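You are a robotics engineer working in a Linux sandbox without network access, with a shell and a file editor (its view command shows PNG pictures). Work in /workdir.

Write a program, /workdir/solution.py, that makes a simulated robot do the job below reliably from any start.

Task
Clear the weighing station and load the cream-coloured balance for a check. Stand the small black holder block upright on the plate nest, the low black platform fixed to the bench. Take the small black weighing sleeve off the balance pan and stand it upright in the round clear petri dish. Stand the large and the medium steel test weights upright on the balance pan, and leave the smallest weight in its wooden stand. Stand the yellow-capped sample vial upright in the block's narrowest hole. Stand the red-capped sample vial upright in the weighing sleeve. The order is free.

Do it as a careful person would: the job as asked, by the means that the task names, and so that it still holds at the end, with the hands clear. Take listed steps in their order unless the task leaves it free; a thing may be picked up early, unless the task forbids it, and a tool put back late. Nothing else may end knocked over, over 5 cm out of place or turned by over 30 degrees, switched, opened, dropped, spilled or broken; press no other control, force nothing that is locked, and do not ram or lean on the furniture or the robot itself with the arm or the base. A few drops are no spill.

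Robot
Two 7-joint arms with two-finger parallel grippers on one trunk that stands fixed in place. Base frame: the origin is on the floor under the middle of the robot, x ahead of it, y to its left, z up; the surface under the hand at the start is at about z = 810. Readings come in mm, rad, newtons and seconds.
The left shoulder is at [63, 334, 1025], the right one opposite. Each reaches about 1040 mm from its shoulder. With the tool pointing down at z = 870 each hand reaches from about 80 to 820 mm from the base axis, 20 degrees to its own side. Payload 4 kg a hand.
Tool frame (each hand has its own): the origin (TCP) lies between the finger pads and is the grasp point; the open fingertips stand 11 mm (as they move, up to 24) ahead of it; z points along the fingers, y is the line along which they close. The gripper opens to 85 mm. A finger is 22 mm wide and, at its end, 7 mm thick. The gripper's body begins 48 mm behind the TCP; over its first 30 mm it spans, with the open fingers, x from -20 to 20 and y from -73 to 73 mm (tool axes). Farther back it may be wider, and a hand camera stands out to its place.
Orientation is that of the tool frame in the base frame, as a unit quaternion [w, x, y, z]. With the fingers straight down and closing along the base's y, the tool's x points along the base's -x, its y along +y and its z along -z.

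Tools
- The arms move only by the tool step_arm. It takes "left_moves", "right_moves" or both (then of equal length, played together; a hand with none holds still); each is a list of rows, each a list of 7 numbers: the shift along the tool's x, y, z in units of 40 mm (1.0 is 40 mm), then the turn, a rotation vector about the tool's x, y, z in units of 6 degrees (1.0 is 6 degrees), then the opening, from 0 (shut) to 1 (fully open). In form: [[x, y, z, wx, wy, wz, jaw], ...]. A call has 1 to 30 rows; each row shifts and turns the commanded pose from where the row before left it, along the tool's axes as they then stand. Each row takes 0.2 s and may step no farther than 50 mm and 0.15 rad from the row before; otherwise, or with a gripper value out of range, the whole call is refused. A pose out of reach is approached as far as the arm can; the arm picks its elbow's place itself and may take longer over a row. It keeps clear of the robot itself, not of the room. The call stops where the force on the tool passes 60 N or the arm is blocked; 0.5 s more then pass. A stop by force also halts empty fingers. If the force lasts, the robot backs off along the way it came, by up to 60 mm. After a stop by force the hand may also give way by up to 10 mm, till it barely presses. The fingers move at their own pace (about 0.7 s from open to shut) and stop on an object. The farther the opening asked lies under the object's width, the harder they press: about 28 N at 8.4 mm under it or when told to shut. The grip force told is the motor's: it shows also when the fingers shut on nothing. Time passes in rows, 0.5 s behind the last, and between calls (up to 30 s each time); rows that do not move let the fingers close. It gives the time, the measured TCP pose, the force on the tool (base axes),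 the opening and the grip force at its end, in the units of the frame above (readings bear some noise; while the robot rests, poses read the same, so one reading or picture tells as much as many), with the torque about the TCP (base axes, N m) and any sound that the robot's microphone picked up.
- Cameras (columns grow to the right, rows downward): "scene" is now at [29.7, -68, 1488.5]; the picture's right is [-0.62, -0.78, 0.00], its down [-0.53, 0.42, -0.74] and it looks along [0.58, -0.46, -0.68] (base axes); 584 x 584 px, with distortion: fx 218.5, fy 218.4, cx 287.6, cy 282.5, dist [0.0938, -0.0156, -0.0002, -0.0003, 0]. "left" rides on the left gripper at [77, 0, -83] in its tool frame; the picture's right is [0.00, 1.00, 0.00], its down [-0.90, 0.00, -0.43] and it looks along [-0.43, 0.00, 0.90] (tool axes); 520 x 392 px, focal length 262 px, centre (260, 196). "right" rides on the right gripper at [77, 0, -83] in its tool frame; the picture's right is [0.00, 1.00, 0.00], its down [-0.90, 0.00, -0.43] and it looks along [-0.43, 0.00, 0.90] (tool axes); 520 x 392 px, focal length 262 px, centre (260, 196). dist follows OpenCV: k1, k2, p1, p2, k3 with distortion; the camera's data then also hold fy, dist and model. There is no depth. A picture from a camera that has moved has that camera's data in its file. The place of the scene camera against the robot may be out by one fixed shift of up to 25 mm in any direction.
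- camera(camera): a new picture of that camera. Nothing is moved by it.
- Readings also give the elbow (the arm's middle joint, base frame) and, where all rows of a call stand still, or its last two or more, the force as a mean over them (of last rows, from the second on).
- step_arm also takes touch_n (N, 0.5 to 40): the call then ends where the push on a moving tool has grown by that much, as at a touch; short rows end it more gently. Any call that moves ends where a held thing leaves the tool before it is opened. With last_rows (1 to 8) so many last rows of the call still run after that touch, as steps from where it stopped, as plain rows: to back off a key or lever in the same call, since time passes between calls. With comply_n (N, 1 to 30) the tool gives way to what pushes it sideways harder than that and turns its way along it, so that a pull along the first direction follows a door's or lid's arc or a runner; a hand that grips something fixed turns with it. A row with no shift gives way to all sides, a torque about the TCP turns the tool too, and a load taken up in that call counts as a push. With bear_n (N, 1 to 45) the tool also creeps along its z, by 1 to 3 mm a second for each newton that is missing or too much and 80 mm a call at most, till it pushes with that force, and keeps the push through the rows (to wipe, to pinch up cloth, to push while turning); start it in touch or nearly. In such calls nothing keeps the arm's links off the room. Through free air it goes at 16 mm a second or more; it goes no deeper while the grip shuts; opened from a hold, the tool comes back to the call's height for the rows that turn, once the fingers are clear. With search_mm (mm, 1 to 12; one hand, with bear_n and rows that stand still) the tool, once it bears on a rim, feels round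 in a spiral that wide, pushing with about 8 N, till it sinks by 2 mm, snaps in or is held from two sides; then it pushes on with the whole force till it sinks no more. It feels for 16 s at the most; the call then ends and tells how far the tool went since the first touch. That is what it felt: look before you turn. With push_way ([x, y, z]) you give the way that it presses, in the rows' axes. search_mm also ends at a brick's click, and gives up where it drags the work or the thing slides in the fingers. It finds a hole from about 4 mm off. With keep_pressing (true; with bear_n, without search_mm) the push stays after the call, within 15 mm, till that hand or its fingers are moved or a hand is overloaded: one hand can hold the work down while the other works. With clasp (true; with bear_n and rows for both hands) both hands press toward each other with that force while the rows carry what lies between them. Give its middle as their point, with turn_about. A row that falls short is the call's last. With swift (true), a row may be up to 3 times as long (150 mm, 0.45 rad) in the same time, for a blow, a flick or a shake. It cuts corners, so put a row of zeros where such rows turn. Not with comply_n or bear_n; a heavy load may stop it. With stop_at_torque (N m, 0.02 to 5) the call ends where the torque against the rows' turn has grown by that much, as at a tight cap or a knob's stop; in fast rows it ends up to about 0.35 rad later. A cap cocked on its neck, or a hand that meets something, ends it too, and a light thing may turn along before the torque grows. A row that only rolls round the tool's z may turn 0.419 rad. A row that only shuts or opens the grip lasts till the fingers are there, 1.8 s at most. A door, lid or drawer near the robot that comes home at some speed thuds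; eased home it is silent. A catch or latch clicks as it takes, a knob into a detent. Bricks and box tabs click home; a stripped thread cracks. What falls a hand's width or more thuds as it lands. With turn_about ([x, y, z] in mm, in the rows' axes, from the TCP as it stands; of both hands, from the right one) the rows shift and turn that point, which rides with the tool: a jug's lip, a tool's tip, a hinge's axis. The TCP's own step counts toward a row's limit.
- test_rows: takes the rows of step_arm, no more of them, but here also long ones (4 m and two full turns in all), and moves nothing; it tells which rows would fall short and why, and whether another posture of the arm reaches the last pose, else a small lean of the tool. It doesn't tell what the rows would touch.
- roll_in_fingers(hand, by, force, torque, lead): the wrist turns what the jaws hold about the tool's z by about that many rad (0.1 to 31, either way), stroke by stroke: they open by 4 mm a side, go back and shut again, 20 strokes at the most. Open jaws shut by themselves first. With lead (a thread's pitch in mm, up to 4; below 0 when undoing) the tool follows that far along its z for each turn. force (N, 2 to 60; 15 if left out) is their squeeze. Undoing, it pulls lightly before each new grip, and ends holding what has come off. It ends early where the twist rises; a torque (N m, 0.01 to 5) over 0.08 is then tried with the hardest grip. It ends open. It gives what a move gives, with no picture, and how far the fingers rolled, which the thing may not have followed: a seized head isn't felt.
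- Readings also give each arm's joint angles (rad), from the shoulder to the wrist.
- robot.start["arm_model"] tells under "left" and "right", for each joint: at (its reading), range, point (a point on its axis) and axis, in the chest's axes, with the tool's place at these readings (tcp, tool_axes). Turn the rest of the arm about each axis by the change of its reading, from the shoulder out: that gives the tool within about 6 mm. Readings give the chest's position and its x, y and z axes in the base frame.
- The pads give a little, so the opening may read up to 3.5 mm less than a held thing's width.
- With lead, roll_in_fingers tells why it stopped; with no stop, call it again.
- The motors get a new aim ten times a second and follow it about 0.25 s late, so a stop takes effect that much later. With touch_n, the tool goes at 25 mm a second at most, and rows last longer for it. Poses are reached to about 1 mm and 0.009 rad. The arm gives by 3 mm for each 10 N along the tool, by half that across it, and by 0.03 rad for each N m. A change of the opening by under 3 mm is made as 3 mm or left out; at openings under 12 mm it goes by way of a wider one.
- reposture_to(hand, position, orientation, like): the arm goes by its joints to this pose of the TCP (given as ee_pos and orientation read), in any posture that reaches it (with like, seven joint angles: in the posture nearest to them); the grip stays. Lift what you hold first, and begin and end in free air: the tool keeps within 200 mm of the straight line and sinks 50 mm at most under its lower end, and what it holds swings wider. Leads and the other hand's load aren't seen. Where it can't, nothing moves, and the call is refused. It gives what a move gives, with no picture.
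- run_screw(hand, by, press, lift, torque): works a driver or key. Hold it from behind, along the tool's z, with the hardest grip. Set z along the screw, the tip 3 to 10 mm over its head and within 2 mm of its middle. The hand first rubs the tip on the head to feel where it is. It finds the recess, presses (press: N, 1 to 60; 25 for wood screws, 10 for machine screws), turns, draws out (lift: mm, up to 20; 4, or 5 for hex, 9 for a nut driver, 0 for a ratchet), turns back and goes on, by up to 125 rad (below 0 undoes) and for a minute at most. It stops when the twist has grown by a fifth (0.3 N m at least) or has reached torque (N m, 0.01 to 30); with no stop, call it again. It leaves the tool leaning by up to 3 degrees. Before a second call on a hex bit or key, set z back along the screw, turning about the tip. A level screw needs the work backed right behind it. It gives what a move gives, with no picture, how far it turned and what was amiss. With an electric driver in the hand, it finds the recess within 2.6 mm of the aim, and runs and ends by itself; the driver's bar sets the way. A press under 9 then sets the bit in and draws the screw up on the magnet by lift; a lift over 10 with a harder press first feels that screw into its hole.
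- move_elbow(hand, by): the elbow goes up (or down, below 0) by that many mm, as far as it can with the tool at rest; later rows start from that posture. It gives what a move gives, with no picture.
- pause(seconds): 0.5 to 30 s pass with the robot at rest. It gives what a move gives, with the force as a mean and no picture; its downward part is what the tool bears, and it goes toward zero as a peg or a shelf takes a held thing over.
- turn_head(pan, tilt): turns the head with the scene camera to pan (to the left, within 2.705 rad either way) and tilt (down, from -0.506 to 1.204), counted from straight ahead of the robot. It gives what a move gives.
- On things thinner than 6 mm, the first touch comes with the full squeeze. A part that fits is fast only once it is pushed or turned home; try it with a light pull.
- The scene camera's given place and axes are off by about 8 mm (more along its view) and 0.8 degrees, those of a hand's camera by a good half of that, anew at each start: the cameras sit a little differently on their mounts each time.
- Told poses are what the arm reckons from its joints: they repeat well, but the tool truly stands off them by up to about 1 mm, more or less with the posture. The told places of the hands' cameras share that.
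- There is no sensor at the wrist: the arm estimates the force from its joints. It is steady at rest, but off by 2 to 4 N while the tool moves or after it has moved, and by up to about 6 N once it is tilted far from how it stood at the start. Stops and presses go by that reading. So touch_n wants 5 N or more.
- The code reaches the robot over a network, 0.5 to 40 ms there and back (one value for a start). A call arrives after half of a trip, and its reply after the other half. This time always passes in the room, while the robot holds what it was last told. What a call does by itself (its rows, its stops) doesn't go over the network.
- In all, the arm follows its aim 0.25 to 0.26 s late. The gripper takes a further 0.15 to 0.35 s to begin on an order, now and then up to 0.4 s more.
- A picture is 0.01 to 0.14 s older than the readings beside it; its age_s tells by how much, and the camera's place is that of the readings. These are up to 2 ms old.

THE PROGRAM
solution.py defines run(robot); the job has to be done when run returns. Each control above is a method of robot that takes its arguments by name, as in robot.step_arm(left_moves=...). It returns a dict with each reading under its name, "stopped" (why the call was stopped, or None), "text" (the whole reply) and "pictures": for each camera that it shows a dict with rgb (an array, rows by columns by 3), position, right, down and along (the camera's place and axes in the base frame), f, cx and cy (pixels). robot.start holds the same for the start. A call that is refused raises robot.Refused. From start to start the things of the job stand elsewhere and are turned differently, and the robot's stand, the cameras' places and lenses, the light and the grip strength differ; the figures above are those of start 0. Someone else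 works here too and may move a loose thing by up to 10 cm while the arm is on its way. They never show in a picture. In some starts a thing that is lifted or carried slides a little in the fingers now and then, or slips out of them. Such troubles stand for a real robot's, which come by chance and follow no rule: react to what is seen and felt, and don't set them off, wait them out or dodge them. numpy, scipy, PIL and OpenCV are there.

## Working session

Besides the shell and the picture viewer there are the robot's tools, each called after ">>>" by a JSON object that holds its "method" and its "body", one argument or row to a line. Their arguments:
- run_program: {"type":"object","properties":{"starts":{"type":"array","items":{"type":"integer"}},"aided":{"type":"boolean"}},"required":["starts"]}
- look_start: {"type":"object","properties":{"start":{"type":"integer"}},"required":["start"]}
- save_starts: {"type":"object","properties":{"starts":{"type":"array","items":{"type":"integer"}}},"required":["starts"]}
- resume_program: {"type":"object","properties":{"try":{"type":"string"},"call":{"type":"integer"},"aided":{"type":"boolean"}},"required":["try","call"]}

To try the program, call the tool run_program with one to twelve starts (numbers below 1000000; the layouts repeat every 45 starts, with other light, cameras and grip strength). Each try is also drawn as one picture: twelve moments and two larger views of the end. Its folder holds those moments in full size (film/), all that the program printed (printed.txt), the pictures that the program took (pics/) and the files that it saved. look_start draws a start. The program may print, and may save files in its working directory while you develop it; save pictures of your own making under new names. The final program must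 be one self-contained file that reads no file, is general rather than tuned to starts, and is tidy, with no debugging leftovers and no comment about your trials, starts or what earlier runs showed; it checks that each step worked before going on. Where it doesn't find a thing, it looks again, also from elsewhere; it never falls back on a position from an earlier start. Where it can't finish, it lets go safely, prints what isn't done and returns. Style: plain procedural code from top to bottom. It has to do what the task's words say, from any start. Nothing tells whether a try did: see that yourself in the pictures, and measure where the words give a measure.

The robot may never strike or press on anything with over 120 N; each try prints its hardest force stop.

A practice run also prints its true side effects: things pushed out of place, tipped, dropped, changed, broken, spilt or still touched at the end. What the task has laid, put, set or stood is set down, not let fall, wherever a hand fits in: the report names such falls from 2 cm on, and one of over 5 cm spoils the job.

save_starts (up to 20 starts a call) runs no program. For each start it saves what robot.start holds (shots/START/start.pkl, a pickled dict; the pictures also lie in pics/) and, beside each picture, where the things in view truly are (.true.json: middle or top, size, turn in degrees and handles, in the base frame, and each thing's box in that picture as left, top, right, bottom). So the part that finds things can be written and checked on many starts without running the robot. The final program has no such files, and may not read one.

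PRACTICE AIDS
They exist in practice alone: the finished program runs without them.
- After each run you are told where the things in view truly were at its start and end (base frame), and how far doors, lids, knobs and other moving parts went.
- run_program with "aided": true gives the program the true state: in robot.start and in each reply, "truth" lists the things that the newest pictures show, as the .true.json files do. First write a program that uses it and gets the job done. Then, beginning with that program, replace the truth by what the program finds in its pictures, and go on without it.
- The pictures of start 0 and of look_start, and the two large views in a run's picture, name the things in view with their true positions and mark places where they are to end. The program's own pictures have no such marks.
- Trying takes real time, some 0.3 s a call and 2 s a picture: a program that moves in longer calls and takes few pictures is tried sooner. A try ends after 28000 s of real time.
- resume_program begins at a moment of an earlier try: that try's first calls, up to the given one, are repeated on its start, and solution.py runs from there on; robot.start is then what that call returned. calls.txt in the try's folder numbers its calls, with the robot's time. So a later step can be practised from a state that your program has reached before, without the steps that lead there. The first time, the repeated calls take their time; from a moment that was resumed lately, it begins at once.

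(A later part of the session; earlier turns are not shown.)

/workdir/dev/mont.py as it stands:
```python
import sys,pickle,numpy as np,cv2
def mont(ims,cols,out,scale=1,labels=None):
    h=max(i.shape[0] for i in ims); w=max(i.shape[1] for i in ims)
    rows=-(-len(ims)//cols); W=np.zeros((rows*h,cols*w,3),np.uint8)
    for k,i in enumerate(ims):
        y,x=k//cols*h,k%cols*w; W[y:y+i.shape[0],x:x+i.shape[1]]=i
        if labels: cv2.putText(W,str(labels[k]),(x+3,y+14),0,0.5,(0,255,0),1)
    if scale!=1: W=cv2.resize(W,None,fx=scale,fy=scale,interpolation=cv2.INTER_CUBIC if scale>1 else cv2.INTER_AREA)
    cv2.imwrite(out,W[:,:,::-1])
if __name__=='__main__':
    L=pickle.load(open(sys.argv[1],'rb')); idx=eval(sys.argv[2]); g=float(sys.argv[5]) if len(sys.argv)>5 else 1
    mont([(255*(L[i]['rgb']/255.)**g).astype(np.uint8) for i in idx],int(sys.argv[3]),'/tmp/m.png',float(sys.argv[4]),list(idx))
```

```bash
cd /workdir; cat src/30_plan.py src/40_move.py
```

```text
# ---------------------------------------------------------------- choosing grips and paths

TILTS = (-30, -22, -10, 0, 10, 22, 30, 38, 46, 54, 62, 70, 78)
FINGER_LENGTH, FINGER_HALF, CORNER = 24.0, 11.0, 4.5


def poses_holding(hand, point, headings, tilt, hold):
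    """Poses that bring `hold`, a point in the tool frame, to the given point; without headings, from all sides."""
    headings = bearing(hand, point) + np.arange(-150, 151, 10.0) if headings is None else np.asarray(headings, float)
    at = point - axes_of(headings, tilt) @ hold
    return unwound(hand, np.concatenate([at, np.stack([headings, np.full_like(headings, tilt)], -1)], -1))


def standing_grips(name, thing, cramped):
    """Ways to hold a standing thing; where room is short, also off its middle or at another height."""
    usual, other = SHAPES[name]["grips"]
    headings = thing["turn"] + np.arange(0, 360, 90.0) if name == "block" else None
    grips = []
    for tilt in TILTS:
        s, c = np.sin(np.radians(tilt)), np.cos(np.radians(tilt))
        middle = FINGER_LENGTH / 2 * s
        by_corner = np.sign(tilt) * (FINGER_LENGTH * abs(s) + FINGER_HALF * c - CORNER)
        variants = [(middle, usual, 0.0)]
        for height, extra in ((usual, 0.0), (other, 0.5)) if cramped else ():
            if name == "block":
                variants += [(middle + aside, height, extra + abs(aside) / 15) for aside in (-12, 0, 12) if aside or extra]
                continue
            variants += [(middle, height, extra)] if extra else []
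            if tilt and height + 2 * FINGER_HALF * abs(s) - CORNER * abs(s) / c < 0.62 * SHAPES[name]["height"]:
                variants += [(by_corner, height, extra + 1.6), ((middle + by_corner) / 2, height, extra + 0.6)]
        for ahead, height, extra in variants:
            hold = axes_of(0, tilt).T @ [ahead, 0, -height - FINGER_LENGTH * c - FINGER_HALF * abs(s)]
            cost = min(((tilt - 34) / 35) ** 2 if "vial" in name else ((tilt - 25) / 45) ** 2, 2) + extra
            grips.append(dict(headings=headings, tilt=tilt, hold=hold, place_tilt=tilt, place_hold=hold,
                              lying=False, cost=cost, final="vial" not in name or not extra))
    return grips


def lying_grips(name, thing):
    """Ways to hold a lying thing: from its top's side to stand it up, else to lay it where there is room."""
    radius, height = SHAPES[name]["radius"], SHAPES[name]["height"]
    grips = []
    for way in (1, -1):
        for lean in (-46, -30, -15, 0, 14, 22, 30, 38, 46, 54, 62, 70):
            tilt, upright = -way * lean, lean >= 22
            axes = axes_of(0, tilt)
            along = FINGER_HALF * axes[0, 0] - 0.28 * height if upright else 0
            tool = np.array([way * along, 0, 2.5 + FINGER_HALF * abs(axes[2, 0])]) - FINGER_LENGTH * axes[:, 2]
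            hold, foot = -axes.T @ tool, axes.T @ ([-way * height / 2, 0, radius] - tool)
            grips.append(dict(headings=np.array([thing["turn"] + 90 - 90 * way]), tilt=tilt, hold=hold,
                              place_tilt=tilt + 90 * way * upright, place_hold=foot if upright else hold,
                              lying=not upright, cost=0 if upright else 5, final=False))
    return grips


def best_poses(hand, name, groups, gap):
    """From each group of poses around the thing, the one with most ease and room, and its cost."""
    poses = np.vstack(groups)
    hard = np.maximum(strain(hand, poses), strain(hand, shifted(poses, up=30)))
    costs, within = np.where(hard < 1, 2.5 * hard ** 3, np.inf), np.flatnonzero(hard < 1)
    for up, weight in ((0, 0), (6, 4), (35, 2)):
        if len(within):
            room = clearance(hand, shifted(poses[within], up), gap, name)
            costs[within] += weight * (np.clip(1 - room / 8, 0, 1) + np.clip(1 - room / 16, 0, 1) ** 2)
            costs[within[room < 1.5]] = np.inf
            within = within[room >= 1.5]
    costs += 0.1 * ((poses[:, 3] - bearing(hand, poses)) / 60) ** 2
    for failed in state["failed"]:
        if failed["hand"] == hand:
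            costs += 2 * ((apart(poses, failed["pose"]) < 40) & (abs(poses[:, 3:] - failed["pose"][3:]).max(1) < 15))
    best, first = [], 0
    for group in groups:
        i = first + costs[first:first + len(group)].argmin()
        best.append((poses[i], costs[i]))
        first += len(group)
    return best


def picks(name, thing, cramped=False):
    """The grips that can be had on a thing, the cheapest first."""
    grips = lying_grips(name, thing) if thing["lying"] else standing_grips(name, thing, cramped)
    gap, found = SHAPES[name]["width"] + (9 if cramped else 14), []
    for hand in SIDE:
        groups = [poses_holding(hand, thing["at"], grip["headings"], grip["tilt"], grip["hold"]) for grip in grips]
        for grip, (pose, cost) in zip(grips, best_poses(hand, name, groups, gap)):
            if np.isfinite(cost):
                found.append(dict(grip, hand=hand, pick=pose, gap=gap, cost=grip["cost"] + cost))
    return sorted(found, key=lambda grip: grip["cost"])


def best_place(name, grips, targets):
    """The cheapest plan that sets the thing down on one of the targets with one of the grips."""
    best = dict(cost=np.inf)
    for hand in SIDE:
        own = [grip for grip in grips if grip["hand"] == hand]
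        for target in targets if own else []:
            groups = [poses_holding(hand, target, None, grip["place_tilt"], grip["place_hold"]) for grip in own]
            for grip, (pose, cost) in zip(own, best_poses(hand, name, groups, own[0]["gap"])):
                if grip["cost"] + cost < best["cost"]:
                    best = dict(grip, cost=grip["cost"] + cost, place=pose, target=target)
    return best


def seat(name):
    """Where the thing's foot belongs in its holder, as the holder stands now."""
    holder, floor, _ = HOLDERS[name]
    stand = state["things"][holder]
    return stand["at"] + turned(np.r_[NARROW_HOLE * (holder == "block"), floor], stand["turn"])


def in_place(name):
    things = state["things"]
    if name not in things or things[name]["lying"]:
        return False
    at = things[name]["at"]
    if name in HOLDERS:
        return in_place(HOLDERS[name][0]) and apart(at, seat(name)) < (31 if name == "sleeve" else 5) and abs(at[2] - seat(name)[2]) < 5
    if name == "block":
        return at[2] == NEST_Z and (abs(to_bench(at)[:2]) < [30, 14]).all()
    return name == "dish" or at[2] == PAN_Z and (abs(to_bench(at)[:2] - PAN) < [30, 22]).all()


def targets(name):
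    """Free places where the thing is to end."""
    if name in HOLDERS and not in_place(HOLDERS[name][0]):
        return [from_bench([0, 0, NEST_Z + 25])]
    if "vial" in name:
        return [seat(name)]
    if name == "sleeve":
        spots = seat(name) + [[0, 0, 0]]
    elif name == "block":
        spots = from_bench([[0, 0, NEST_Z]])
    else:
        crowded = any(thing["at"][2] == PAN_Z for other, thing in state["things"].items() if other != name)
        spots = from_bench([[*(PAN + (x, y)), PAN_Z] for x in ((-19, 19) if crowded else (17,)) for y in (-10, 10)])
    return list(spots[distance_to(loose_solids(name), spots) > SHAPES[name]["radius"] + 4])


def free_spots(name, near):
    """Places on the bench where the thing can stand well clear of everything, the nearest first."""
    x, y = np.meshgrid(np.arange(-100, 400, 50.0), np.arange(-130, 550, 50.0))
    spots = surface_under(from_bench(np.column_stack([x.ravel(), y.ravel()])))
    spots = spots[(spots[:, 2] == BENCH_Z) & (apart(spots, near) > 30)]
    spots = spots[distance_to(np.vstack([FIXED_SOLIDS[1:], loose_solids(name)]), spots) > SHAPES[name]["radius"] + 45]
    return spots[apart(spots, near).argsort()]


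def plan_carry(name):
    """The best way to bring a thing to its place: in one go, or first to a spot on the bench."""
    thing, goals = state["things"][name], targets(name)
    ready = name not in HOLDERS or in_place(HOLDERS[name][0])
    for cramped in (False, True):
        grips = picks(name, thing, cramped)
        best = best_place(name, [grip for grip in grips if grip["final"] and ready], goals)
        if best["cost"] < 3.5:
            return best
    few = [grip for hand in SIDE for grip in [grip for grip in grips if grip["hand"] == hand][:8]]
    for spot in free_spots(name, thing["at"]) if few and goals else []:
        detour = 2.5 + apart(spot, thing["at"]) / 300
        if grips[0]["cost"] + detour > best["cost"]:
            break
        first = best_place(name, few, [spot])
        if first["cost"] + detour < best["cost"]:
            turn = thing["turn"] + first["place"][3] - first["pick"][3]
            second = best_place(name, picks(name, dict(at=spot, turn=turn, lying=False)), goals)
            if first["cost"] + detour + second["cost"] < best["cost"]:
                best = dict(first, cost=first["cost"] + detour + second["cost"], final=False)
    return best


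def next_carry():
    """The thing to move next and its plan: first what lies or is hard to reach, then what is easiest."""
    things, choices = state["things"], []
    for name in [name for name in things if not in_place(name)]:
        urgent = things[name]["lying"] or min(apart(things[name]["at"], shoulder(hand)) for hand in SIDE) > 990
        waits = name in HOLDERS and not in_place(HOLDERS[name][0])
        waits |= "weight" in name and "sleeve" in things and things["sleeve"]["at"][2] == PAN_Z
        if urgent or not waits:
            plan = plan_carry(name)
            if np.isfinite(plan["cost"]):
                choices.append((plan["cost"] - 20 * urgent + 2 * state["tries"][name], name, plan))
    return min(choices, key=lambda choice: choice[0])[1:] if choices else (None, None)


def between(start, end, step, turn):
    change = np.abs(end - start)
    count = int(np.ceil(max(np.linalg.norm(change[:3]) / step, (change[3] + change[4]) / turn, 1)))
    return np.linspace(start, end, count + 1)[1:]


def route(hand, start, goal, gap, load=None):
    """Corner poses of a low, free path that rises, crosses over the loose things and comes down."""
    ends = np.array([start, goal])
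    hang = FINGER_LENGTH if load is None else -(axes_of(ends[:, 3], ends[:, 4]) @ load.T)[:, 2].min()
    floor = BENCH_Z + SHAPES["block"]["height"] + 14 + hang
    rng, options = np.random.default_rng(0), []
    for height in np.arange(floor, HIGH + 30, 20):
        options.append([np.r_[end[:2], max(end[2], height), end[3:]] for end in ends])
    for i in range(600):
        first, last = (np.r_[end[:2], max(end[2], rng.uniform(floor - 25, floor + 120)), end[3:]] for end in ends)
        via = first + (last - first) * rng.uniform(0.1, 0.9) + rng.normal(0, [130, 130, 0, 25, 12 * (load is None)])
        via[2] = rng.uniform(floor, HIGH + 20)
        options.append([shifted(first, back=i % 2 * rng.uniform(-30, 50)), via, shifted(last, back=i % 2 * rng.uniform(-30, 50))])

    def length(corners):
        steps = np.diff([start, *corners, goal], axis=0) * [1, 1, 1 if load is None else 3, 1, 1]
        return np.linalg.norm(steps, axis=1).sum() + 80 * len(corners)

    at_ends, options = clearance(hand, ends, gap, load=load), sorted(options, key=length)
    for limit, margin in ((0.8, 22), (0.97, 14), (1.05, 8)):
        for corners in options:
            path = np.array([start, *corners, goal])
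            poses = np.vstack([between(a, b, 15, 6) for a, b in zip(path, path[1:])])
            away = apart(poses[:, None], ends) + abs(poses[:, None, 3:] - ends[:, 3:]).sum(-1)
            if (strain(hand, poses) > np.maximum(limit, (strain(hand, ends) + 0.08 - away / 1500).max(1))).any():
                continue
            needed = np.minimum(margin, (np.minimum(0.8 * at_ends, 8) - 0.3 + 0.12 * away).min(1))
            if (clearance(hand, poses, gap, load=load) >= needed).all():
                return [pose for pose, before in zip(path[1:], path) if np.abs(pose - before).max() > 0.01]
    return None


# ---------------------------------------------------------------- moving

def tool_frame(hand):
    w, x, y, z = state["reading"][hand + "_orientation"]
    return np.array(state["reading"][hand + "_ee_pos"]), Rotation.from_quat([x, y, z, w]).as_matrix()


def pose_now(hand):
    at, axes = tool_frame(hand)
    heading = np.degrees(np.arctan2(axes[0, 1], -axes[1, 1]))
    heading = state["heading"][hand] + wrap(heading - state["heading"][hand])
    return np.r_[at, heading, np.degrees(np.arctan2(axes[2, 0], -axes[2, 2]))]


def finger_gap(hand):
    return state["reading"][hand + "_finger_gap"]


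def load_of(hand):
    """Points around what the hand holds, in the tool frame, or None."""
    return state["held"]["load"] if state["held"] and state["held"]["hand"] == hand else None


def play(hand, rows, **options):
    for first in range(0, len(rows), 30):
        chunk = [[float(value) for value in (*row, state["gap"][hand] / OPEN)] for row in rows[first:first + 30]]
        state["reading"] = state["robot"].step_arm(**{hand + "_moves": chunk}, **options)
        if state["reading"]["stopped"]:
            return False
    return True


def move(hand, pose, step=36.0, rest=0, **options):
    """Go straight to the pose; True if the hand got there."""
    at, axes = tool_frame(hand)
    rows = []
    for point in between(pose_now(hand), pose, step, 7.0):
        ahead = axes_of(point[3], point[4])
        spin = np.degrees(Rotation.from_matrix(axes.T @ ahead).as_rotvec())
        rows.append(np.r_[axes.T @ (point[:3] - at) / 40, spin / 6])
        at, axes = point[:3], ahead
    went = play(hand, rows + [np.zeros(6)] * rest, **options)
    state["heading"][hand] = pose[3] if went else pose_now(hand)[3]
    return went and np.abs(pose_now(hand) - pose).max() < 7


def move_exactly(hand, pose):
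    went = move(hand, pose, step=15, rest=2)
    for _ in range(3):
        if went and apart(pose_now(hand), pose) > 0.35:
            went = move(hand, pose, rest=2)
    return went


def set_fingers(hand, gap):
    if gap != state["gap"][hand]:
        state["gap"][hand] = gap
        play(hand, [np.zeros(6)] * 4)


def still_held(hand):
    """Whether the fingers, once they have had time to shut further, are still kept apart by the load."""
    if state["reading"]["stopped"]:
        play(hand, [np.zeros(6)] * 4)
    return finger_gap(hand) > 0.6 * SHAPES[state["held"]["name"]]["width"]


def wound_up(hand):
    joints = np.array(state["reading"][hand + "_joint angles"])
    plain = posture(hand, pose_now(hand))[2]
    return abs(joints - plain)[[0, 2]].max() > 1.2 or plain[5] > 0.5 and abs(joints - plain)[[4, 6]].max() > 1.6


def straighten_arm(hand):
    """Bring an arm that stands high above the room back to its plain elbow-up posture."""
    pose = pose_now(hand)
    x, y, z, w = Rotation.from_matrix(axes_of(pose[3], pose[4])).as_quat()
    try:
        state["reading"] = state["robot"].reposture_to(hand=hand, position=pose[:3].tolist(), orientation=[w, x, y, z],
                                                       like=posture(hand, pose)[2].tolist())
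    except state["robot"].Refused:
        pass


def raise_elbow(hand):
    sunk = posture(hand, pose_now(hand))[0][2] - state["reading"][hand + "_elbow"][2]
    if sunk > 30:
        try:
            state["reading"] = state["robot"].move_elbow(hand=hand, by=float(sunk))
        except state["robot"].Refused:
            pass


def follow(hand, goal):
    corners = route(hand, pose_now(hand), goal, finger_gap(hand), load_of(hand))
    for pose in corners or []:
        if not move(hand, pose):
            return False
        raise_elbow(hand)
    return corners is not None


def high_pose(hand, direction, radius=500.0, tilt=10.0):
    return np.r_[shoulder(hand)[:2] + turned([radius, 0], direction), HIGH, direction, tilt]


def swing(hand, goal):
    """Go round the shoulder, above everything in the room."""
    start = bearing(hand, pose_now(hand))
    arc = bearing(hand, goal) - start
    for share in np.linspace(0, 1, 2 + int(abs(arc) / 50))[1:-1]:
        move(hand, high_pose(hand, start + share * arc), step=45)
    return move(hand, goal, step=45)


def rise_high(hand):
    for _ in range(4):
        pose = pose_now(hand)
        if pose[2] > HIGH - 15 or follow(hand, high_pose(hand, bearing(hand, pose))):
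            return True
        move(hand, shifted(pose_now(hand), up=40), step=10)
    return False


def park(hand):
    if not state["parked"][hand] and rise_high(hand):
        swing(hand, high_pose(hand, 75.0 * SIDE[hand]))
        if wound_up(hand):
            straighten_arm(hand)
        state["parked"][hand] = True


def travel(hand, goal):
    """Take a hand to a pose by a free path, with the other arm out of the way."""
    park("left" if hand == "right" else "right")
    if state["parked"][hand]:
        state["parked"][hand] = False
        swing(hand, high_pose(hand, bearing(hand, goal)))
    loaded = load_of(hand) is not None
    if (loaded or not wound_up(hand)) and follow(hand, goal):
        return True
    if loaded and not still_held(hand) or not rise_high(hand):
        return False
    straighten_arm(hand)
    return follow(hand, goal)
```

```bash
cd /workdir; cat src/50_look.py src/60_see.py src/70_find.py
```

```text
# ---------------------------------------------------------------- taking pictures

PITCH = np.radians(25.5)
MOUNT_AT = np.array([77.0, 0.0, -83.5])
MOUNT_AXES = np.array([[0, 1, 0], [-np.cos(PITCH), 0, -np.sin(PITCH)], [-np.sin(PITCH), 0, np.cos(PITCH)]]).T


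def told_camera(picture):
    axes = Rotation.from_matrix(np.column_stack([picture["right"], picture["down"], picture["along"]]))
    return np.array(picture["position"]), axes.as_matrix()


def view_of(hand, picture):
    """A hand camera's picture, with the place of the tool when it was taken."""
    eye, eye_axes = told_camera(picture)
    if hand not in state["told mount"]:
        at, axes = tool_frame(hand)
        state["told mount"][hand] = (axes.T @ (eye - at), axes.T @ eye_axes)
    mount_at, mount_axes = state["told mount"][hand]
    axes = eye_axes @ mount_axes.T
    view = dict(hand=hand, rgb=np.asarray(picture["rgb"]), f=picture["f"], centre=np.array([picture["cx"], picture["cy"]]),
                at=eye - axes @ mount_at, axes=axes, gap=finger_gap(hand), load=load_of(hand))
    if view["gap"] > OPEN - 0.6 and len(state["finger views"][hand]) < 20:
        state["finger views"][hand].append(view)
    return view


def look(hand):
    return view_of(hand, state["robot"].camera(camera=hand)["pictures"][hand])


def hidden(eyes, points):
    """Whether tall equipment stands between the eyes and the points."""
    start = to_bench(points)
    ray = to_bench(eyes) - start
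    ray = np.where(abs(ray) < 1e-6, 1e-6, ray)
    blocked = np.zeros(ray.shape[:-1], bool)
    for x0, x1, y0, y1, bottom, top in FIXTURES[(FIXTURES[:, 5] > 855) & (FIXTURES[:, 2] < 600)]:
        low, high = ([x0 + 2, y0 + 2, bottom] - start) / ray, ([x1 - 2, y1 - 2, top - 3] - start) / ray
        blocked |= np.maximum(np.minimum(low, high).max(-1), 0) < np.minimum(np.maximum(low, high).min(-1), 1)
    return blocked


def viewpoint(point, distance, earlier=()):
    """A hand and a pose from which the camera sees the point well, and not as the `earlier` views did."""
    best = (np.inf, None, None)
    for hand in SIDE:
        swivel, tilt, far = (a.ravel() for a in np.meshgrid(np.arange(-105, 106, 15.0), np.arange(-15, 76, 7.5), [1, 1.25, 1.6]))
        heading = bearing(hand, point) + swivel
        axes = axes_of(heading, tilt)
        eyes = point - distance * far[:, None] * (axes @ MOUNT_AXES @ unit(np.array([0, -0.1, 1])))
        poses = unwound(hand, np.column_stack([eyes - axes @ MOUNT_AT, heading, tilt]))
        hard = strain(hand, poses)
        cost = (hard / 0.7) ** 2 + ((tilt - 22) / 35) ** 2 + (swivel / 100) ** 2 + 2 * (far - 1)
        cost += 0.8 * state["parked"][hand] + 100 * (hard > 0.85) + 100 * (poses[:, 2] < 905)
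        cost += 100 * (clearance(hand, poses, OPEN) < 25)
        for offset in ([0, 0, 0], [7, 7, 0], [7, -7, 0], [-7, 7, 0], [-7, -7, 0]):
            cost += 3 * hidden(eyes, point + offset)
        for view in earlier:
            cost += 3 * (np.linalg.norm(unit(eyes - point) - unit(camera_of(view)[0] - point), axis=1) < 0.35)
        if cost.min() < best[0]:
            best = (cost.min(), hand, poses[cost.argmin()])
    return best[1:] if best[0] < 100 else (None, None)


def look_at(point, distance, count=1, earlier=()):
    """Up to `count` views of a point, each from another side."""
    views = []
    for _ in range(count):
        hand, pose = viewpoint(np.asarray(point, float), distance, [*earlier, *views])
        if hand and travel(hand, pose):
            set_fingers(hand, OPEN)
            views.append(look(hand))
    return views


# ---------------------------------------------------------------- the cameras

# The fingers' edges are rounded, which makes the camera seem to sit off its place by this much.
EDGE_OFFSET = np.array([-0.2, 0.0, 1.0, 0.28, 0.0, 0.0])


def mounted(shift):
    """Place and axes of a hand camera in the tool frame, for a small error of its mount."""
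    return MOUNT_AT + MOUNT_AXES @ shift[:3], MOUNT_AXES @ Rotation.from_rotvec(np.radians(shift[3:])).as_matrix()


def camera_of(view):
    at, axes = mounted(state["mount"][view["hand"]])
    return view["at"] + view["axes"] @ at, view["axes"] @ axes


def pixels(view, eye, axes, points):
    seen = (points - eye) @ axes
    return view["centre"] + view["f"] * seen[..., :2] / np.maximum(seen[..., 2:], 1)


def sample(image, uv):
    uv = np.asarray(uv, np.float32)
    return cv2.remap(image, uv[..., 0], uv[..., 1], cv2.INTER_LINEAR)


def finger_edges():
    """Points on the edges of the open fingers, the edges' directions and the sign of their contrast."""
    y, tip, rows = OPEN / 2, 9.5, []
    edges = [((11, y + 1.3, tip - 6), (11, y + 1.3, tip - 35), 16, 1),
             ((11, y + 6.46, tip - 8), (11, y + 6.46, tip - 35), 16, -1),
             ((11, y + 2.3, tip - 3), (11, y + 5.5, tip - 3), 5, 0),
             ((11, y + 2.3, tip - 37), (11, y + 5.5, tip - 37), 5, 1),
             ((-11, y, tip - 6), (-11, y, tip - 33), 12, -1),
             ((6, y, tip), (-6, y, tip), 6, -1)]
    for side in (-1, 1):
        for start, end, count, sign in edges:
            points = np.linspace(start, end, count) * [1, side, 1]
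            rows += [[*point, *unit(points[-1] - points[0]), sign * side] for point in points]
    rows = np.array(rows)
    return rows[:, :3], rows[:, 3:6], rows[:, 6]


def calibrate(hand):
    """Find how the camera sits on its mount from the open fingers in its pictures."""
    views = state["finger views"][hand]
    grey = cv2.GaussianBlur(np.mean([view["rgb"].mean(2) for view in views], 0).astype(np.float32), (0, 0), 0.7)
    points, tangents, signs = finger_edges()

    def seen(shift, offset=0.0):
        return pixels(views[0], *mounted(shift), points + offset)

    def normals(shift):
        return unit(seen(shift, tangents) - seen(shift))[:, ::-1] * [1, -1]

    shift = np.zeros(6)
    grid = np.mgrid[-11:12, -11:12, -16:17:1.5].reshape(3, -1).T
    uv, soft = seen(shift, -(grid @ MOUNT_AXES.T)[:, None]), cv2.GaussianBlur(np.log(grey + 10), (0, 0), 1.2)
    slope = sample(soft, uv + normals(shift)) - sample(soft, uv - normals(shift))
    shift[:3] = grid[np.tanh(slope * signs / 0.08).sum(1).argmax()]
    for reach in (3, 2, 1.5):
        offsets, normal = np.arange(-reach, reach + 0.01, 0.1), normals(shift)
        uv = seen(shift)[:, None] + normal[:, None] * offsets[:, None]
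        rise = sample(grey, uv + 0.7 * normal[:, None]) - sample(grey, uv - 0.7 * normal[:, None])
        rise = cv2.GaussianBlur(np.where(signs[:, None] == 0, abs(rise), rise * signs[:, None]), (0, 0), 3, sigmaY=0.01)
        peak = rise.argmax(1)
        found = uv[np.arange(len(uv)), peak]
        weight = np.clip(rise.max(1) / 20, 0, 1) * (peak > 0) * (peak < len(offsets) - 1)
        shift = least_squares(lambda s: np.r_[weight * ((seen(s) - found) * normal).sum(1), 0.3 * s[3:]],
                              shift, loss="cauchy", f_scale=0.3).x
    state["mount"][hand] = shift + EDGE_OFFSET


def open_area(view):
    """1 where the picture shows the room, 0 where it shows the fingers or what they hold."""
    if "open" not in view:
        eye, axes = mounted(state["mount"][view["hand"]])
        y, tip = view["gap"] / 2, fingertip(view["gap"])
        parts = [((-11.5, 11.5), (y - 0.5, y + 7.5), (tip - 0.5, tip - 40)),
                 ((-12, 12), (y + 5, y + 13), (tip - 20, tip - 40)),
                 ((-15, 15), (y - 2, y + 20), (tip - 38, tip - 60)),
                 ((-15, 15), (y + 10, y + 33), (tip - 46, tip - 70)),
                 ((-20, 20), (0, 40), (-42, -75))]
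        bodies = [np.array(np.meshgrid(*part)).reshape(3, -1).T * [1, side, 1] for part in parts for side in (-1, 1)]
        if view["load"] is not None:
            bodies.append(view["load"] + 0.15 * (view["load"] - view["load"].mean(0)))
        area = np.ones(view["rgb"].shape[:2], np.float32)
        for body in bodies:
            cv2.fillConvexPoly(area, cv2.convexHull(np.round(pixels(view, eye, axes, body)).astype(np.int32)), 0)
        area[:2], area[-2:], area[:, :2], area[:, -2:] = 0, 0, 0, 0
        view["open"] = area
    return view["open"]


def layers_of(view):
    """Brightness, redness and yellowness, all as logarithms, so that light and colour cast matter little."""
    if "layers" not in view:
        red, green, blue = np.moveaxis(np.log(view["rgb"].astype(np.float32) + 25), 2, 0)
        view["layers"] = np.dstack([np.log(view["rgb"].mean(2, dtype=np.float32) + 10),
                                    red - 1.3 * green + 0.3 * blue, 1.5 * green - blue - 0.5 * red])
    return view["layers"]


# ---------------------------------------------------------------- outlines and matching them to pictures

GREY, RED, YELLOW = 0, 1, 2
DARKER, EITHER, LIGHTER, THIN, GLINT = -1, 0, 1, 2, 3


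def ring(radius, z, count, layer, inside, centre=(0, 0), arc=180, facing=0, weight=1.0, flank=False):
    """Outline rows (x, y, z, normal x, normal y, layer, look of the inner side, weight, on the flank)."""
    angles = np.radians(facing + arc * ((np.arange(count) + 0.5) * 2 / count - 1))
    return [[centre[0] + radius * c, centre[1] + radius * s, z, c, s, layer, inside, weight, flank]
            for c, s in zip(np.cos(angles), np.sin(angles))]


def edge(start, end, z, count, layer, inside, weight=1.0):
    """A straight outline with its inner side on the left."""
    dx, dy = unit(np.subtract(end, start))
    return [[*point, z, dy, -dx, layer, inside, weight, False] for point in np.linspace(start, end, 2 * count + 1)[1::2]]


def box(x0, x1, y0, y1, z, count, layer, inside, weight=1.0):
    corners = [(x0, y0), (x1, y0), (x1, y1), (x0, y1), (x0, y0)]
    return [row for start, end in zip(corners, corners[1:]) for row in edge(start, end, z, count, layer, inside, weight)]


def flanks(radius, low, high, count, layer, inside):
    """The two sides of an upright cylinder that is seen from +x."""
    return [[0, side * radius, z, 0, side, layer, inside, 1.0, True] for z in np.linspace(low, high, count) for side in (-1, 1)]


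def vial_outline(colour):
    rows = ring(3.2, 46, 10, colour, DARKER) + ring(6.6, 46, 12, colour, LIGHTER, arc=100, facing=180) + ring(6.6, 40.4, 7, colour, LIGHTER, arc=75)
    return rows + (ring(3.2, 46, 6, GREY, LIGHTER) if colour == RED else ring(6.6, 46, 12, GREY, LIGHTER))


def weight_outline(radius, height):
    return (ring(0.88 * radius, 0.955 * height, 18, GREY, GLINT, arc=125, facing=180)
            + ring(0.88 * radius, 0.955 * height, 6, GREY, EITHER, arc=55) + ring(0.98 * radius, 0.71 * height, 8, GREY, GLINT, arc=80)
            + ring(radius, 0, 6, GREY, DARKER, arc=80, flank=True) + flanks(radius, 2, 0.5 * height, 4, GREY, DARKER))


OUTLINES = {name: np.array(rows, np.float32) for name, rows in {
    "block": (ring(8.0, 51.0, 14, GREY, DARKER, NARROW_HOLE) + ring(10.8, 51.0, 16, GREY, DARKER, (7.5, -7.2))
              + ring(4.1, 51.0, 8, GREY, DARKER, (14.0, 14.8)) + ring(4.1, 51.0, 8, GREY, DARKER, (-12.7, -13.4))
              + box(-22.8, 22.8, -25.3, 25.3, 52.0, 6, GREY, EITHER)),
    "sleeve": (ring(8.6, 21.2, 24, GREY, DARKER) + ring(12.3, 0.5, 12, GREY, EITHER, arc=110)
               + flanks(9.75, 8, 18, 3, GREY, DARKER)),
    "filled sleeve": (ring(8.2, 22, 10, GREY, LIGHTER, arc=60) + ring(12.3, 0.5, 12, GREY, EITHER, arc=100)
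                      + flanks(9.75, 6, 20, 5, GREY, DARKER)),
    "large weight": weight_outline(11, 39),
    "medium weight": weight_outline(9, 30),
    "yellow vial": vial_outline(YELLOW),
    "red vial": vial_outline(RED),
    "dish": ring(43.4, 13.4, 32, GREY, THIN) + ring(44.0, 4.0, 16, GREY, THIN),
    "bench": (box(109, 214, -295, -190, BENCH_Z, 5, YELLOW, LIGHTER) + box(118, 205, -286, -199, BENCH_Z, 5, YELLOW, DARKER)
              + box(255.5, 335.5, 431, 495, PAN_Z, 4, GREY, DARKER)
              + edge((226, 397), (360, 397), 856, 8, GREY, LIGHTER) + edge((360, 531), (226, 531), 856, 8, GREY, LIGHTER)
              + ring(6, NEST_Z, 6, GREY, LIGHTER, (14, 14)) + ring(6, NEST_Z, 6, GREY, LIGHTER, (-14, -14))),
}.items()}
ROUND = [name for name in OUTLINES if name not in ("block", "bench") and "lying" not in name]


def match(views, name, places, spread=0.0, masked=True):
    """How well the outline fits the pictures at each place (x, y, z, turn): about 0 for not at all, 1 at best."""
    outline = OUTLINES[name]
    layer, inside, weight, flank = outline[:, 5:].T
    count = len(outline)
    used = np.unique(layer).astype(int)
    total, support = np.zeros(len(places)), np.zeros(len(places))
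    for view in views:
        eye, axes = camera_of(view)
        tops = places[:, :3] + [0, 0, outline[:, 2].max()]
        depth = (tops - eye) @ axes[:, 2]
        rows = np.arange(len(places))
        if name != "bench":
            uv = pixels(view, eye, axes, tops)
            rows = rows[(depth > 60) & (abs(uv - view["centre"]) < view["centre"] + 10).all(1)]
            rows = rows[~hidden(eye, tops[rows])]
        else:
            depth = np.full(len(places), 1.15 * (eye[2] - BENCH_Z))
        if not len(rows):
            continue
        blur = np.clip(0.55 * spread * view["f"] / np.median(depth[rows]), 0.5, 4)
        layers = cv2.GaussianBlur(layers_of(view), (0, 0), blur)
        for chunk in np.array_split(rows, 1 + len(rows) // 8000):
            ray = eye - places[chunk, :3]
            turn = np.arctan2(ray[:, 1], ray[:, 0]) if name in ROUND else np.radians(places[chunk, 3])
            c, s = np.cos(turn)[:, None], np.sin(turn)[:, None]
            basis = np.stack([c * axes[0] + s * axes[1], c * axes[1] - s * axes[0], 0 * c + axes[2]], -1).astype(np.float32)
            middle = basis @ outline[:, :3].T - (ray @ axes)[:, :, None].astype(np.float32)
            reach = np.maximum(spread, 1.2 * depth[chunk] / view["f"]).astype(np.float32)
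            outward = basis[:, :, :2] @ outline[:, 3:5].T * reach[:, None, None]
            seen = np.concatenate([middle - outward, middle + outward, middle], 2)
            u, v = (np.float32(view["centre"][i]) + np.float32(view["f"]) * seen[:, i] / np.maximum(seen[:, 2], 1) for i in (0, 1))
            values = cv2.remap(layers, u, v, cv2.INTER_LINEAR)[:, np.arange(3 * count), np.tile(layer, 3).astype(int)]
            inner, outer, on = values[:, :count], values[:, count:2 * count], values[:, 2 * count:]
            step = np.select([inside == THIN, inside == GLINT, inside == EITHER],
                             [3 * abs(on - (inner + outer) / 2) - abs(inner - outer) / 2, np.maximum(inner, on) - outer, abs(inner - outer)],
                             inside * (inner - outer))
            area = open_area(view) if masked else np.ones_like(open_area(view))
            free = cv2.remap(area, u[:, count:2 * count].copy(), v[:, count:2 * count].copy(), cv2.INTER_NEAREST)
            slant = np.clip((np.hypot(ray[:, 0], ray[:, 1]) / abs(ray[:, 2]) - 0.1) / 0.25, 0, 1)
            shown = free * weight * np.where(flank, slant[:, None], 1)
            total[chunk] += (shown * step / (abs(step) + 0.2)).sum(1) / weight.sum()
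            support[chunk] += shown.sum(1) / weight.sum()
    return total / (support + 0.25)


def climb(views, name, place, steps, masked=True):
    """Improve a place by trying its neighbours at ever smaller distances; `steps` are the first ones."""
    steps = np.array(steps, float)
    offsets = np.array(np.meshgrid(*[[-2, -1, 0, 1, 2] if step else [0] for step in steps])).reshape(4, -1).T
    while True:
        places = place + offsets * steps
        scores = match(views, name, places, 0.8 * steps[0], masked)
        place = places[scores.argmax()]
        if steps[0] < 0.15:
            return place, scores.max()
        steps /= 2


def best_near(views, name, place, reach, masked=True):
    """The best place within `reach` of the given one, and its score."""
    offsets = np.arange(-reach, reach + 0.1, 1.0)
    turns = [0] if name in ROUND else np.arange(-9, 10, 3.0)
    places = place + np.array(np.meshgrid(offsets, offsets, [0], turns)).reshape(4, -1).T
    best = places[match(views, name, places, 0.8, masked).argmax()]
    return climb(views, name, best, [0.5, 0.5, 0, 0 if name in ROUND else 1.5], masked)


def find_tape(views):
    """The middle and the turn of the square of yellow tape, from a plan of the bench top."""
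    x, y = np.meshgrid(np.arange(0, 1600, 3.0), np.arange(-1400, 1400, 3.0))
    floor = np.dstack([x, y, np.full_like(x, BENCH_Z)])
    total, support = 0, 0.3
    for view in views:
        uv = pixels(view, *camera_of(view), floor)
        yellow = cv2.morphologyEx(cv2.GaussianBlur(layers_of(view)[..., YELLOW], (0, 0), 0.8), cv2.MORPH_TOPHAT, np.ones((15, 15)))
        free = sample(open_area(view), uv)
        total, support = total + free * np.minimum(sample(yellow, uv), 0.35), support + free
    plan, best = (total / support).astype(np.float32), (-np.inf, None)
    cells = np.dstack(np.meshgrid(*[np.arange(-90, 91, 3.0)] * 2))
    for turn in np.arange(0, 90, 3.0):
        out = abs(abs(turned(cells, -turn)).max(-1) - 48)
        kernel = (out < 4) / (out < 4).sum() - (abs(out - 12) < 4) / (abs(out - 12) < 4).sum()
        _, score, _, (column, row) = cv2.minMaxLoc(cv2.filter2D(plan, -1, kernel))
        if score > best[0]:
            best = (score, np.array([x[row, column], y[row, column], turn]))
    return best[1]


def fit_bench(views):
    """The bench frame (x, y, turn) that fits the pictures best, and its score."""
    tape = find_tape(views)
    turns = (tape[2] + np.arange(0, 360, 90)[:, None] + np.arange(-5, 5.1, 0.4)).ravel()
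    places = np.array([[*(tape[:2] - turned([161.5, -242.5], turn)), 0, turn] for turn in turns])
    place, score = climb(views, "bench", places[match(views, "bench", places, 4).argmax()], [2.4, 2.4, 0, 0.3])
    return np.array([place[0], place[1], wrap(place[3])]), score
```

```bash
cd /workdir; cat old/80_job0.py; cat dev/wrap.py; cat dev/off.py
```

```text
# ---------------------------------------------------------------- the job

def begin(robot):
    state.clear()
    state.update({"robot": robot, "reading": robot.start, "bench": None, "things": {}, "held": None, "views": [],
                  "failures": {}, "heading": {}, "gap": {}, "parked": {}, "told mount": {}, "mount": {}})
    for hand in SIDE:
        note_told_mount(hand)
        spin = np.degrees(robot.start[hand + "_joint angles"][6])
        state["heading"][hand] = bearing(hand, tool_frame(hand)[0]) - SIDE[hand] * spin
        state["gap"][hand], state["parked"][hand] = OPEN, False
    for hand in SIDE:
        rise_high(hand)


def scan_room(hand):
    park("left" if hand == "right" else "right")
    state["parked"][hand] = False
    for direction in (45, 5, -35):
        swing(hand, high_pose(hand, direction * SIDE[hand], 450, 48))
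        look(hand)


SURVEY = [(-70, 500), (-40, 330), (-70, 150), (-40, -60), (130, -130), (300, -80), (340, 110), (150, 100), (140, 290), (330, 290), (280, 470), (110, 540)]


def survey():
    for x, y in SURVEY:
        look_at(from_bench([x, y, BENCH_Z + 20]), 300)


def targets(name):
    things = state["things"]
    if name == "sleeve":
        return [np.r_[things["dish"]["at"][:2], DISH_Z]]
    if name == "block":
        return [from_bench([0, 0, NEST_Z])]
    if name == "red vial":
        return [things["sleeve"]["at"] + [0, 0, 3]]
    if name == "yellow vial":
        block = things["block"]
        return [placed([*NARROW_HOLE, block["at"][2] + 25], np.r_[block["at"][:2], block["turn"]])]
    other = things.get("medium weight" if name == "large weight" else "large weight")
    if other is not None and other["at"][2] > PAN_Z - 10:
        spots = [(-19, -11), (-19, 11)]
    else:
        spots = [(15, -9), (15, 9)]
    return [from_bench([*(PAN + spot), PAN_Z]) for spot in spots]


def reachable(hand, options, gap, load=None):
    options = np.array(options)
    good = (strain(hand, options) < 1) & (clearance(hand, options, gap, load=load) > 6)
    return options[good.argmax()] if good.any() else None


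def carry(name, plan):
    hand, shape, things = plan["hand"], SHAPES[name], state["things"]
    pick, place = plan["pick"], plan["place"]
    over = shape["height"] - shape["grip"] + 10
    set_fingers(hand, ready_gap(name))
    first = reachable(hand, [shifted(pick, up, back) for up, back in ((over + 45, 45), (over + 45, 0), (over + 30, 45), (over + 15, 20), (over, 0))], ready_gap(name))
    note("pick", name, hand, pick, place, plan["cost"], plan["final"])
    if not travel(hand, first):
        return note("travel failed")
    for up in (None, over, over):
        if up: move(hand, shifted(pick, up))
        found = locate(name, [look(hand)], things[name]["at"])
        if found is None:
            return note("lost", name)
        shift = np.linalg.norm(found["at"] - things[name]["at"])
        things[name] = found
        if shift > 15:
            return note("moved", name, shift)
        pick = grip_poses(hand, name, found["at"], [pick[3]], [pick[4]])[0]
    move(hand, pick, step=12, rest=1)
    found = locate(name, [look(hand)], things[name]["at"])
    set_fingers(hand, 0.0)
    look(hand)
    if abs(finger_gap(hand) - shape["width"]) > 8:
        set_fingers(hand, ready_gap(name)); move(hand, shifted(pick, over))
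        return note("empty")
    state["held"] = name
    ok = move(hand, shifted(pick, 15), step=8)
    look(hand)
    goal = reachable(hand, [shifted(place, up, back) for up, back in ((50, 45), (50, 25), (60, 0), (40, 0))], shape["width"], name)
    if ok:
        for pose in route(hand, pose_now(hand), goal, shape["width"], name):
            ok = move(hand, pose); look(hand)
            if not ok: break
            raise_elbow(hand)
    if not ok:
        note("carry stopped", state["reading"]["text"][:300])
        state["held"] = None
        set_fingers(hand, OPEN); look(hand)
        p = pose_now(hand); move(hand, shifted(p, 30, 20)); look(hand)
        del things[name]
        survey(); refresh()
        return
    depth = {"yellow vial": 28, "red vial": 19}.get(name, 0) if plan["final"] else 0
    holder = {"yellow vial": "block", "red vial": "sleeve", "sleeve": "dish"}.get(name)
    if holder and plan["final"]:
        found = locate(holder, state["views"][-1:], things[holder]["at"])
        if found is not None:
            things[holder] = found; plan["target"] = targets(name)[0]
            place = grip_poses(hand, name, plan["target"], [place[3]], [place[4]])[0]
    if depth:
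        move(hand, shifted(place, depth + 8, 28)); look(hand)
        move(hand, shifted(place, depth + 8))
        for dx, dy in [(0, 0)] + [turned([1.0, 0], a) for a in range(0, 360, 60)] + [turned([1.8, 0], a) for a in range(30, 390, 60)]:
            aim = place + [dx, dy, 0, 0, 0]
            move_exactly(hand, shifted(aim, depth + 2.5)); look(hand)
            if move(hand, shifted(aim, depth - 5), step=0.8, touch_n=6):
                break
            look(hand)
            move(hand, shifted(pose_now(hand), 4))
        move(hand, shifted(aim, 3), step=3, touch_n=10)
        move(hand, shifted(aim, -1), step=0.8, touch_n=6)
    else:
        move(hand, shifted(place, 22)); look(hand)
        move(hand, shifted(place, 4), step=4, touch_n=6)
        move(hand, shifted(place, -1), step=0.8, touch_n=6)
    look(hand)
    set_fingers(hand, ready_gap(name))
    state["held"] = None
    things[name] = dict(at=plan["target"], turn=things[name]["turn"] + place[3] - pick[3])
    move(hand, shifted(pose_now(hand), over), step=12)
    found = locate(name, [look(hand)], things[name]["at"])
    if found is not None:
        things[name] = found
    return plan["final"]


def run(robot):
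    begin(robot)
    scan_room("right" if robot.start["head pan, tilt"][0] < 0.3 else "left")
    find_bench()
    survey()
    refresh()
    todo = [n for n in SHAPES if n != "dish"]
    for _ in range(14):
        ready = [n for n in todo if n in state["things"] and {"yellow vial": "block", "block": "-", "sleeve": "-"}.get(n, "sleeve") not in todo]
        if not ready: break
        name, plan = min([(n, plan_carry(n, targets(n))) for n in ready], key=lambda a: max(a[1]["cost"], 1.2))
        if not np.isfinite(plan["cost"]): break
        if carry(name, plan): todo.remove(name)
    for p in ([0, 0, 880], [*PAN, 880], to_bench(state["things"]["dish"]["at"])):
        look_at(from_bench(p), 200)
    for hand in SIDE: park(hand)
    print("left to do", todo)


# ======================= development wrapper
import pickle, time, traceback, types
LOG = open("log.txt", "w"); SHOTS = []; TRUTH = {}
def fmt(a):
    if isinstance(a, (np.ndarray, list, tuple)) and len(a) and not isinstance(a[0], (str, dict)): return str(np.round(np.array(a, float), 1).tolist()).replace(" ", "")
    if isinstance(a, (float, np.floating)): return "%.2f" % a
    return str(a)
def note(*a):
    print("## t%.0f p%d" % (state["reading"]["time"], len(SHOTS) - 1), *[fmt(x) for x in a], file=LOG, flush=True)
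def spy(robot):
    n = [0]
    def hook(name):
        def call(**k):
            n[0] += 1
            try: r = getattr(robot, name)(**k)
            except robot.Refused as e:
                print(n[0], name, "REFUSED", e, file=LOG, flush=True); raise
            if name == "camera":
                SHOTS.append(dict(call=n[0], truth=r.get("truth"), cam=k["camera"]))
                return r
            h = k.get("hand") or ("left" if "left_moves" in k else "right")
            rows = k.get(h + "_moves")
            if rows is None or any(any(x[:6]) for x in rows) or len(rows) > 1 or r["stopped"]:
                extra = [l for l in r["text"].split("\n") if not l.startswith(("time", "left", "right", "chest", "head"))]
                print(n[0], name[:4], h[0], len(rows or []), "t%.1f" % r["time"], fmt(r[h + "_ee_pos"]), "F", fmt(r[h + "_contact_force"]), "gap", r[h + "_finger_gap"], r[h + "_grip_force"],
                      "q", fmt(r[h + "_joint angles"]), (r["stopped"] or "")[:110], " | ".join(l for l in extra if not l.startswith("stopped"))[:200], file=LOG, flush=True)
            return r
        return call
    return types.SimpleNamespace(start=robot.start, Refused=robot.Refused, **{m: hook(m) for m in ("step_arm", "camera", "pause", "reposture_to", "move_elbow", "test_rows")})
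_look = look
def look(hand):
    v = _look(hand); SHOTS[-1].update({k: x for k, x in v.items() if k != "rgb"}); v["truth"] = SHOTS[-1]["truth"]; v["index"] = len(SHOTS) - 1
    SHOTS[-1]["time"] = state["reading"]["time"]
    return v
_run = run
def run(robot):
    t = time.time()
    try: _run(spy(robot))
    except Exception: traceback.print_exc(); traceback.print_exc(file=LOG)
    keep = [{k: x for k, x in s.items() if k in ("call", "truth", "hand", "f", "centre", "at", "axes", "gap", "held", "time")} for s in SHOTS]
    pickle.dump(dict(shots=keep, bench=state["bench"], mount=state["mount"], truth0=robot.start.get("truth")), open("shots.pkl", "wb"))
    print("real %.0f s, cpu %.0f s, %d pictures" % (time.time() - t, time.process_time(), len(SHOTS)))
import sys,time; sys.path.insert(0,'/workdir/dev')
from data import *
from mont import mont
exec(''.join(open(f).read() for f in sorted(glob.glob('/workdir/src/[1-8]*.py'))))
np.set_printoptions(suppress=True,precision=2,linewidth=200)
NAMES = {"vial holder block": "block", "weighing sleeve": "sleeve", "petri dish": "dish", "hundred gram test weight": "large weight", "fifty gram test weight": "medium weight"}
def truth_of(v):
    if 'T' in v: return v['T']
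    out={}
    for t in v['truth'] or []:
        n=NAMES.get(t['name']); p=np.array(t.get('centre',t.get('top',[0,0,0])),float)
        if t['name']=='sample vial':
            b=to_bench(p)
            if b[1]<-185 and b[0]<-80: continue
            uv=pixels(v,*camera_of(v),p+[0,0,20*(t.get('tilt',0)<45)])
            if not(12<uv[0]<508 and 12<uv[1]<380): continue
            w=12 if t.get('tilt',0)>45 else 7
            pa=layers_of(v)[max(int(uv[1])-w,0):int(uv[1])+w+1,max(int(uv[0])-w,0):int(uv[0])+w+1]; pa=pa-np.median(layers_of(v)[::9,::9],(0,1))
            r,y=np.percentile(pa[...,1],85),np.percentile(pa[...,2],85)
            if max(r,y)<.12: continue
            n='red vial' if r>y else 'yellow vial'
        if n:
            z=t['foot_top_z'][0] if 'foot_top_z' in t else p[2]-(3 if n=='sleeve' else 4)
            out[n]=np.r_[p[:2],z,t['yaw'],t.get('tilt',0)]
    v['T']=out
    return out
def setup(d):
    D=load(d); state.clear(); V=D['shots']
    state.update({'bench':D['bench'],'mount':{},'things':{},'held':None,'failed':[],'parked':{'left':False,'right':False},'finger views':{},'D':D})
    for h in SIDE:
        rgb=np.ascontiguousarray(cv2.imread(f'{d}/pics/000_{h}.png')[:,:,::-1])
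        state['finger views'][h]=[dict(hand=h,rgb=rgb,gap=85.2,f=V[0]['f'],centre=V[0]['centre'])]+[v for v in V[:18] if v['hand']==h and v['gap']>84.6]; calibrate(h)
    for v in V:
        if 'load' not in v:
            v['load']=None
            c=[t for t in v['truth'] if v['held'] and t['name']==KEY[v['held']]]
            if c:
                t=min(c,key=lambda t:np.linalg.norm(np.array(t.get('centre',t.get('top')))-v['at'])); p=t.get('centre',t.get('top'))
                v['load']=(corners_of(v['held'],dict(at=np.r_[p[:2],t.get('foot_top_z',[p[2]-3])[0]],turn=t['yaw'],lying=False))-v['at'])@v['axes']
    return V
def overlay(v,name,place,half=40,size=256,g=.7,dots=True):
    eye,axes=camera_of(v); o=OUTLINES[name]; p=np.array(place[:3]); turn=np.degrees(np.arctan2(*(eye-p)[1::-1])) if name in ROUND else place[3]
    P=turned(o[:,:3],turn)+p; uv=pixels(v,eye,axes,P); c=uv.mean(0); k=size/2/(half*v['f']/((P.mean(0)-eye)@axes[:,2]))
    im=cv2.warpAffine(v['rgb'],np.array([[k,0,size/2-k*c[0]],[0,k,size/2-k*c[1]]]),(size,size),flags=cv2.INTER_CUBIC); im=(255*(im/255.)**g).astype(np.uint8)
    for q,r in zip((uv-c)*k+size/2,o) if dots else []: cv2.circle(im,tuple(int(round(a*4)) for a in q),4,{-1:(0,160,255),0:(0,255,0),1:(255,60,255),2:(255,255,0),3:(255,0,0)}[int(r[6])],-1,cv2.LINE_AA,2)
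    return im
```

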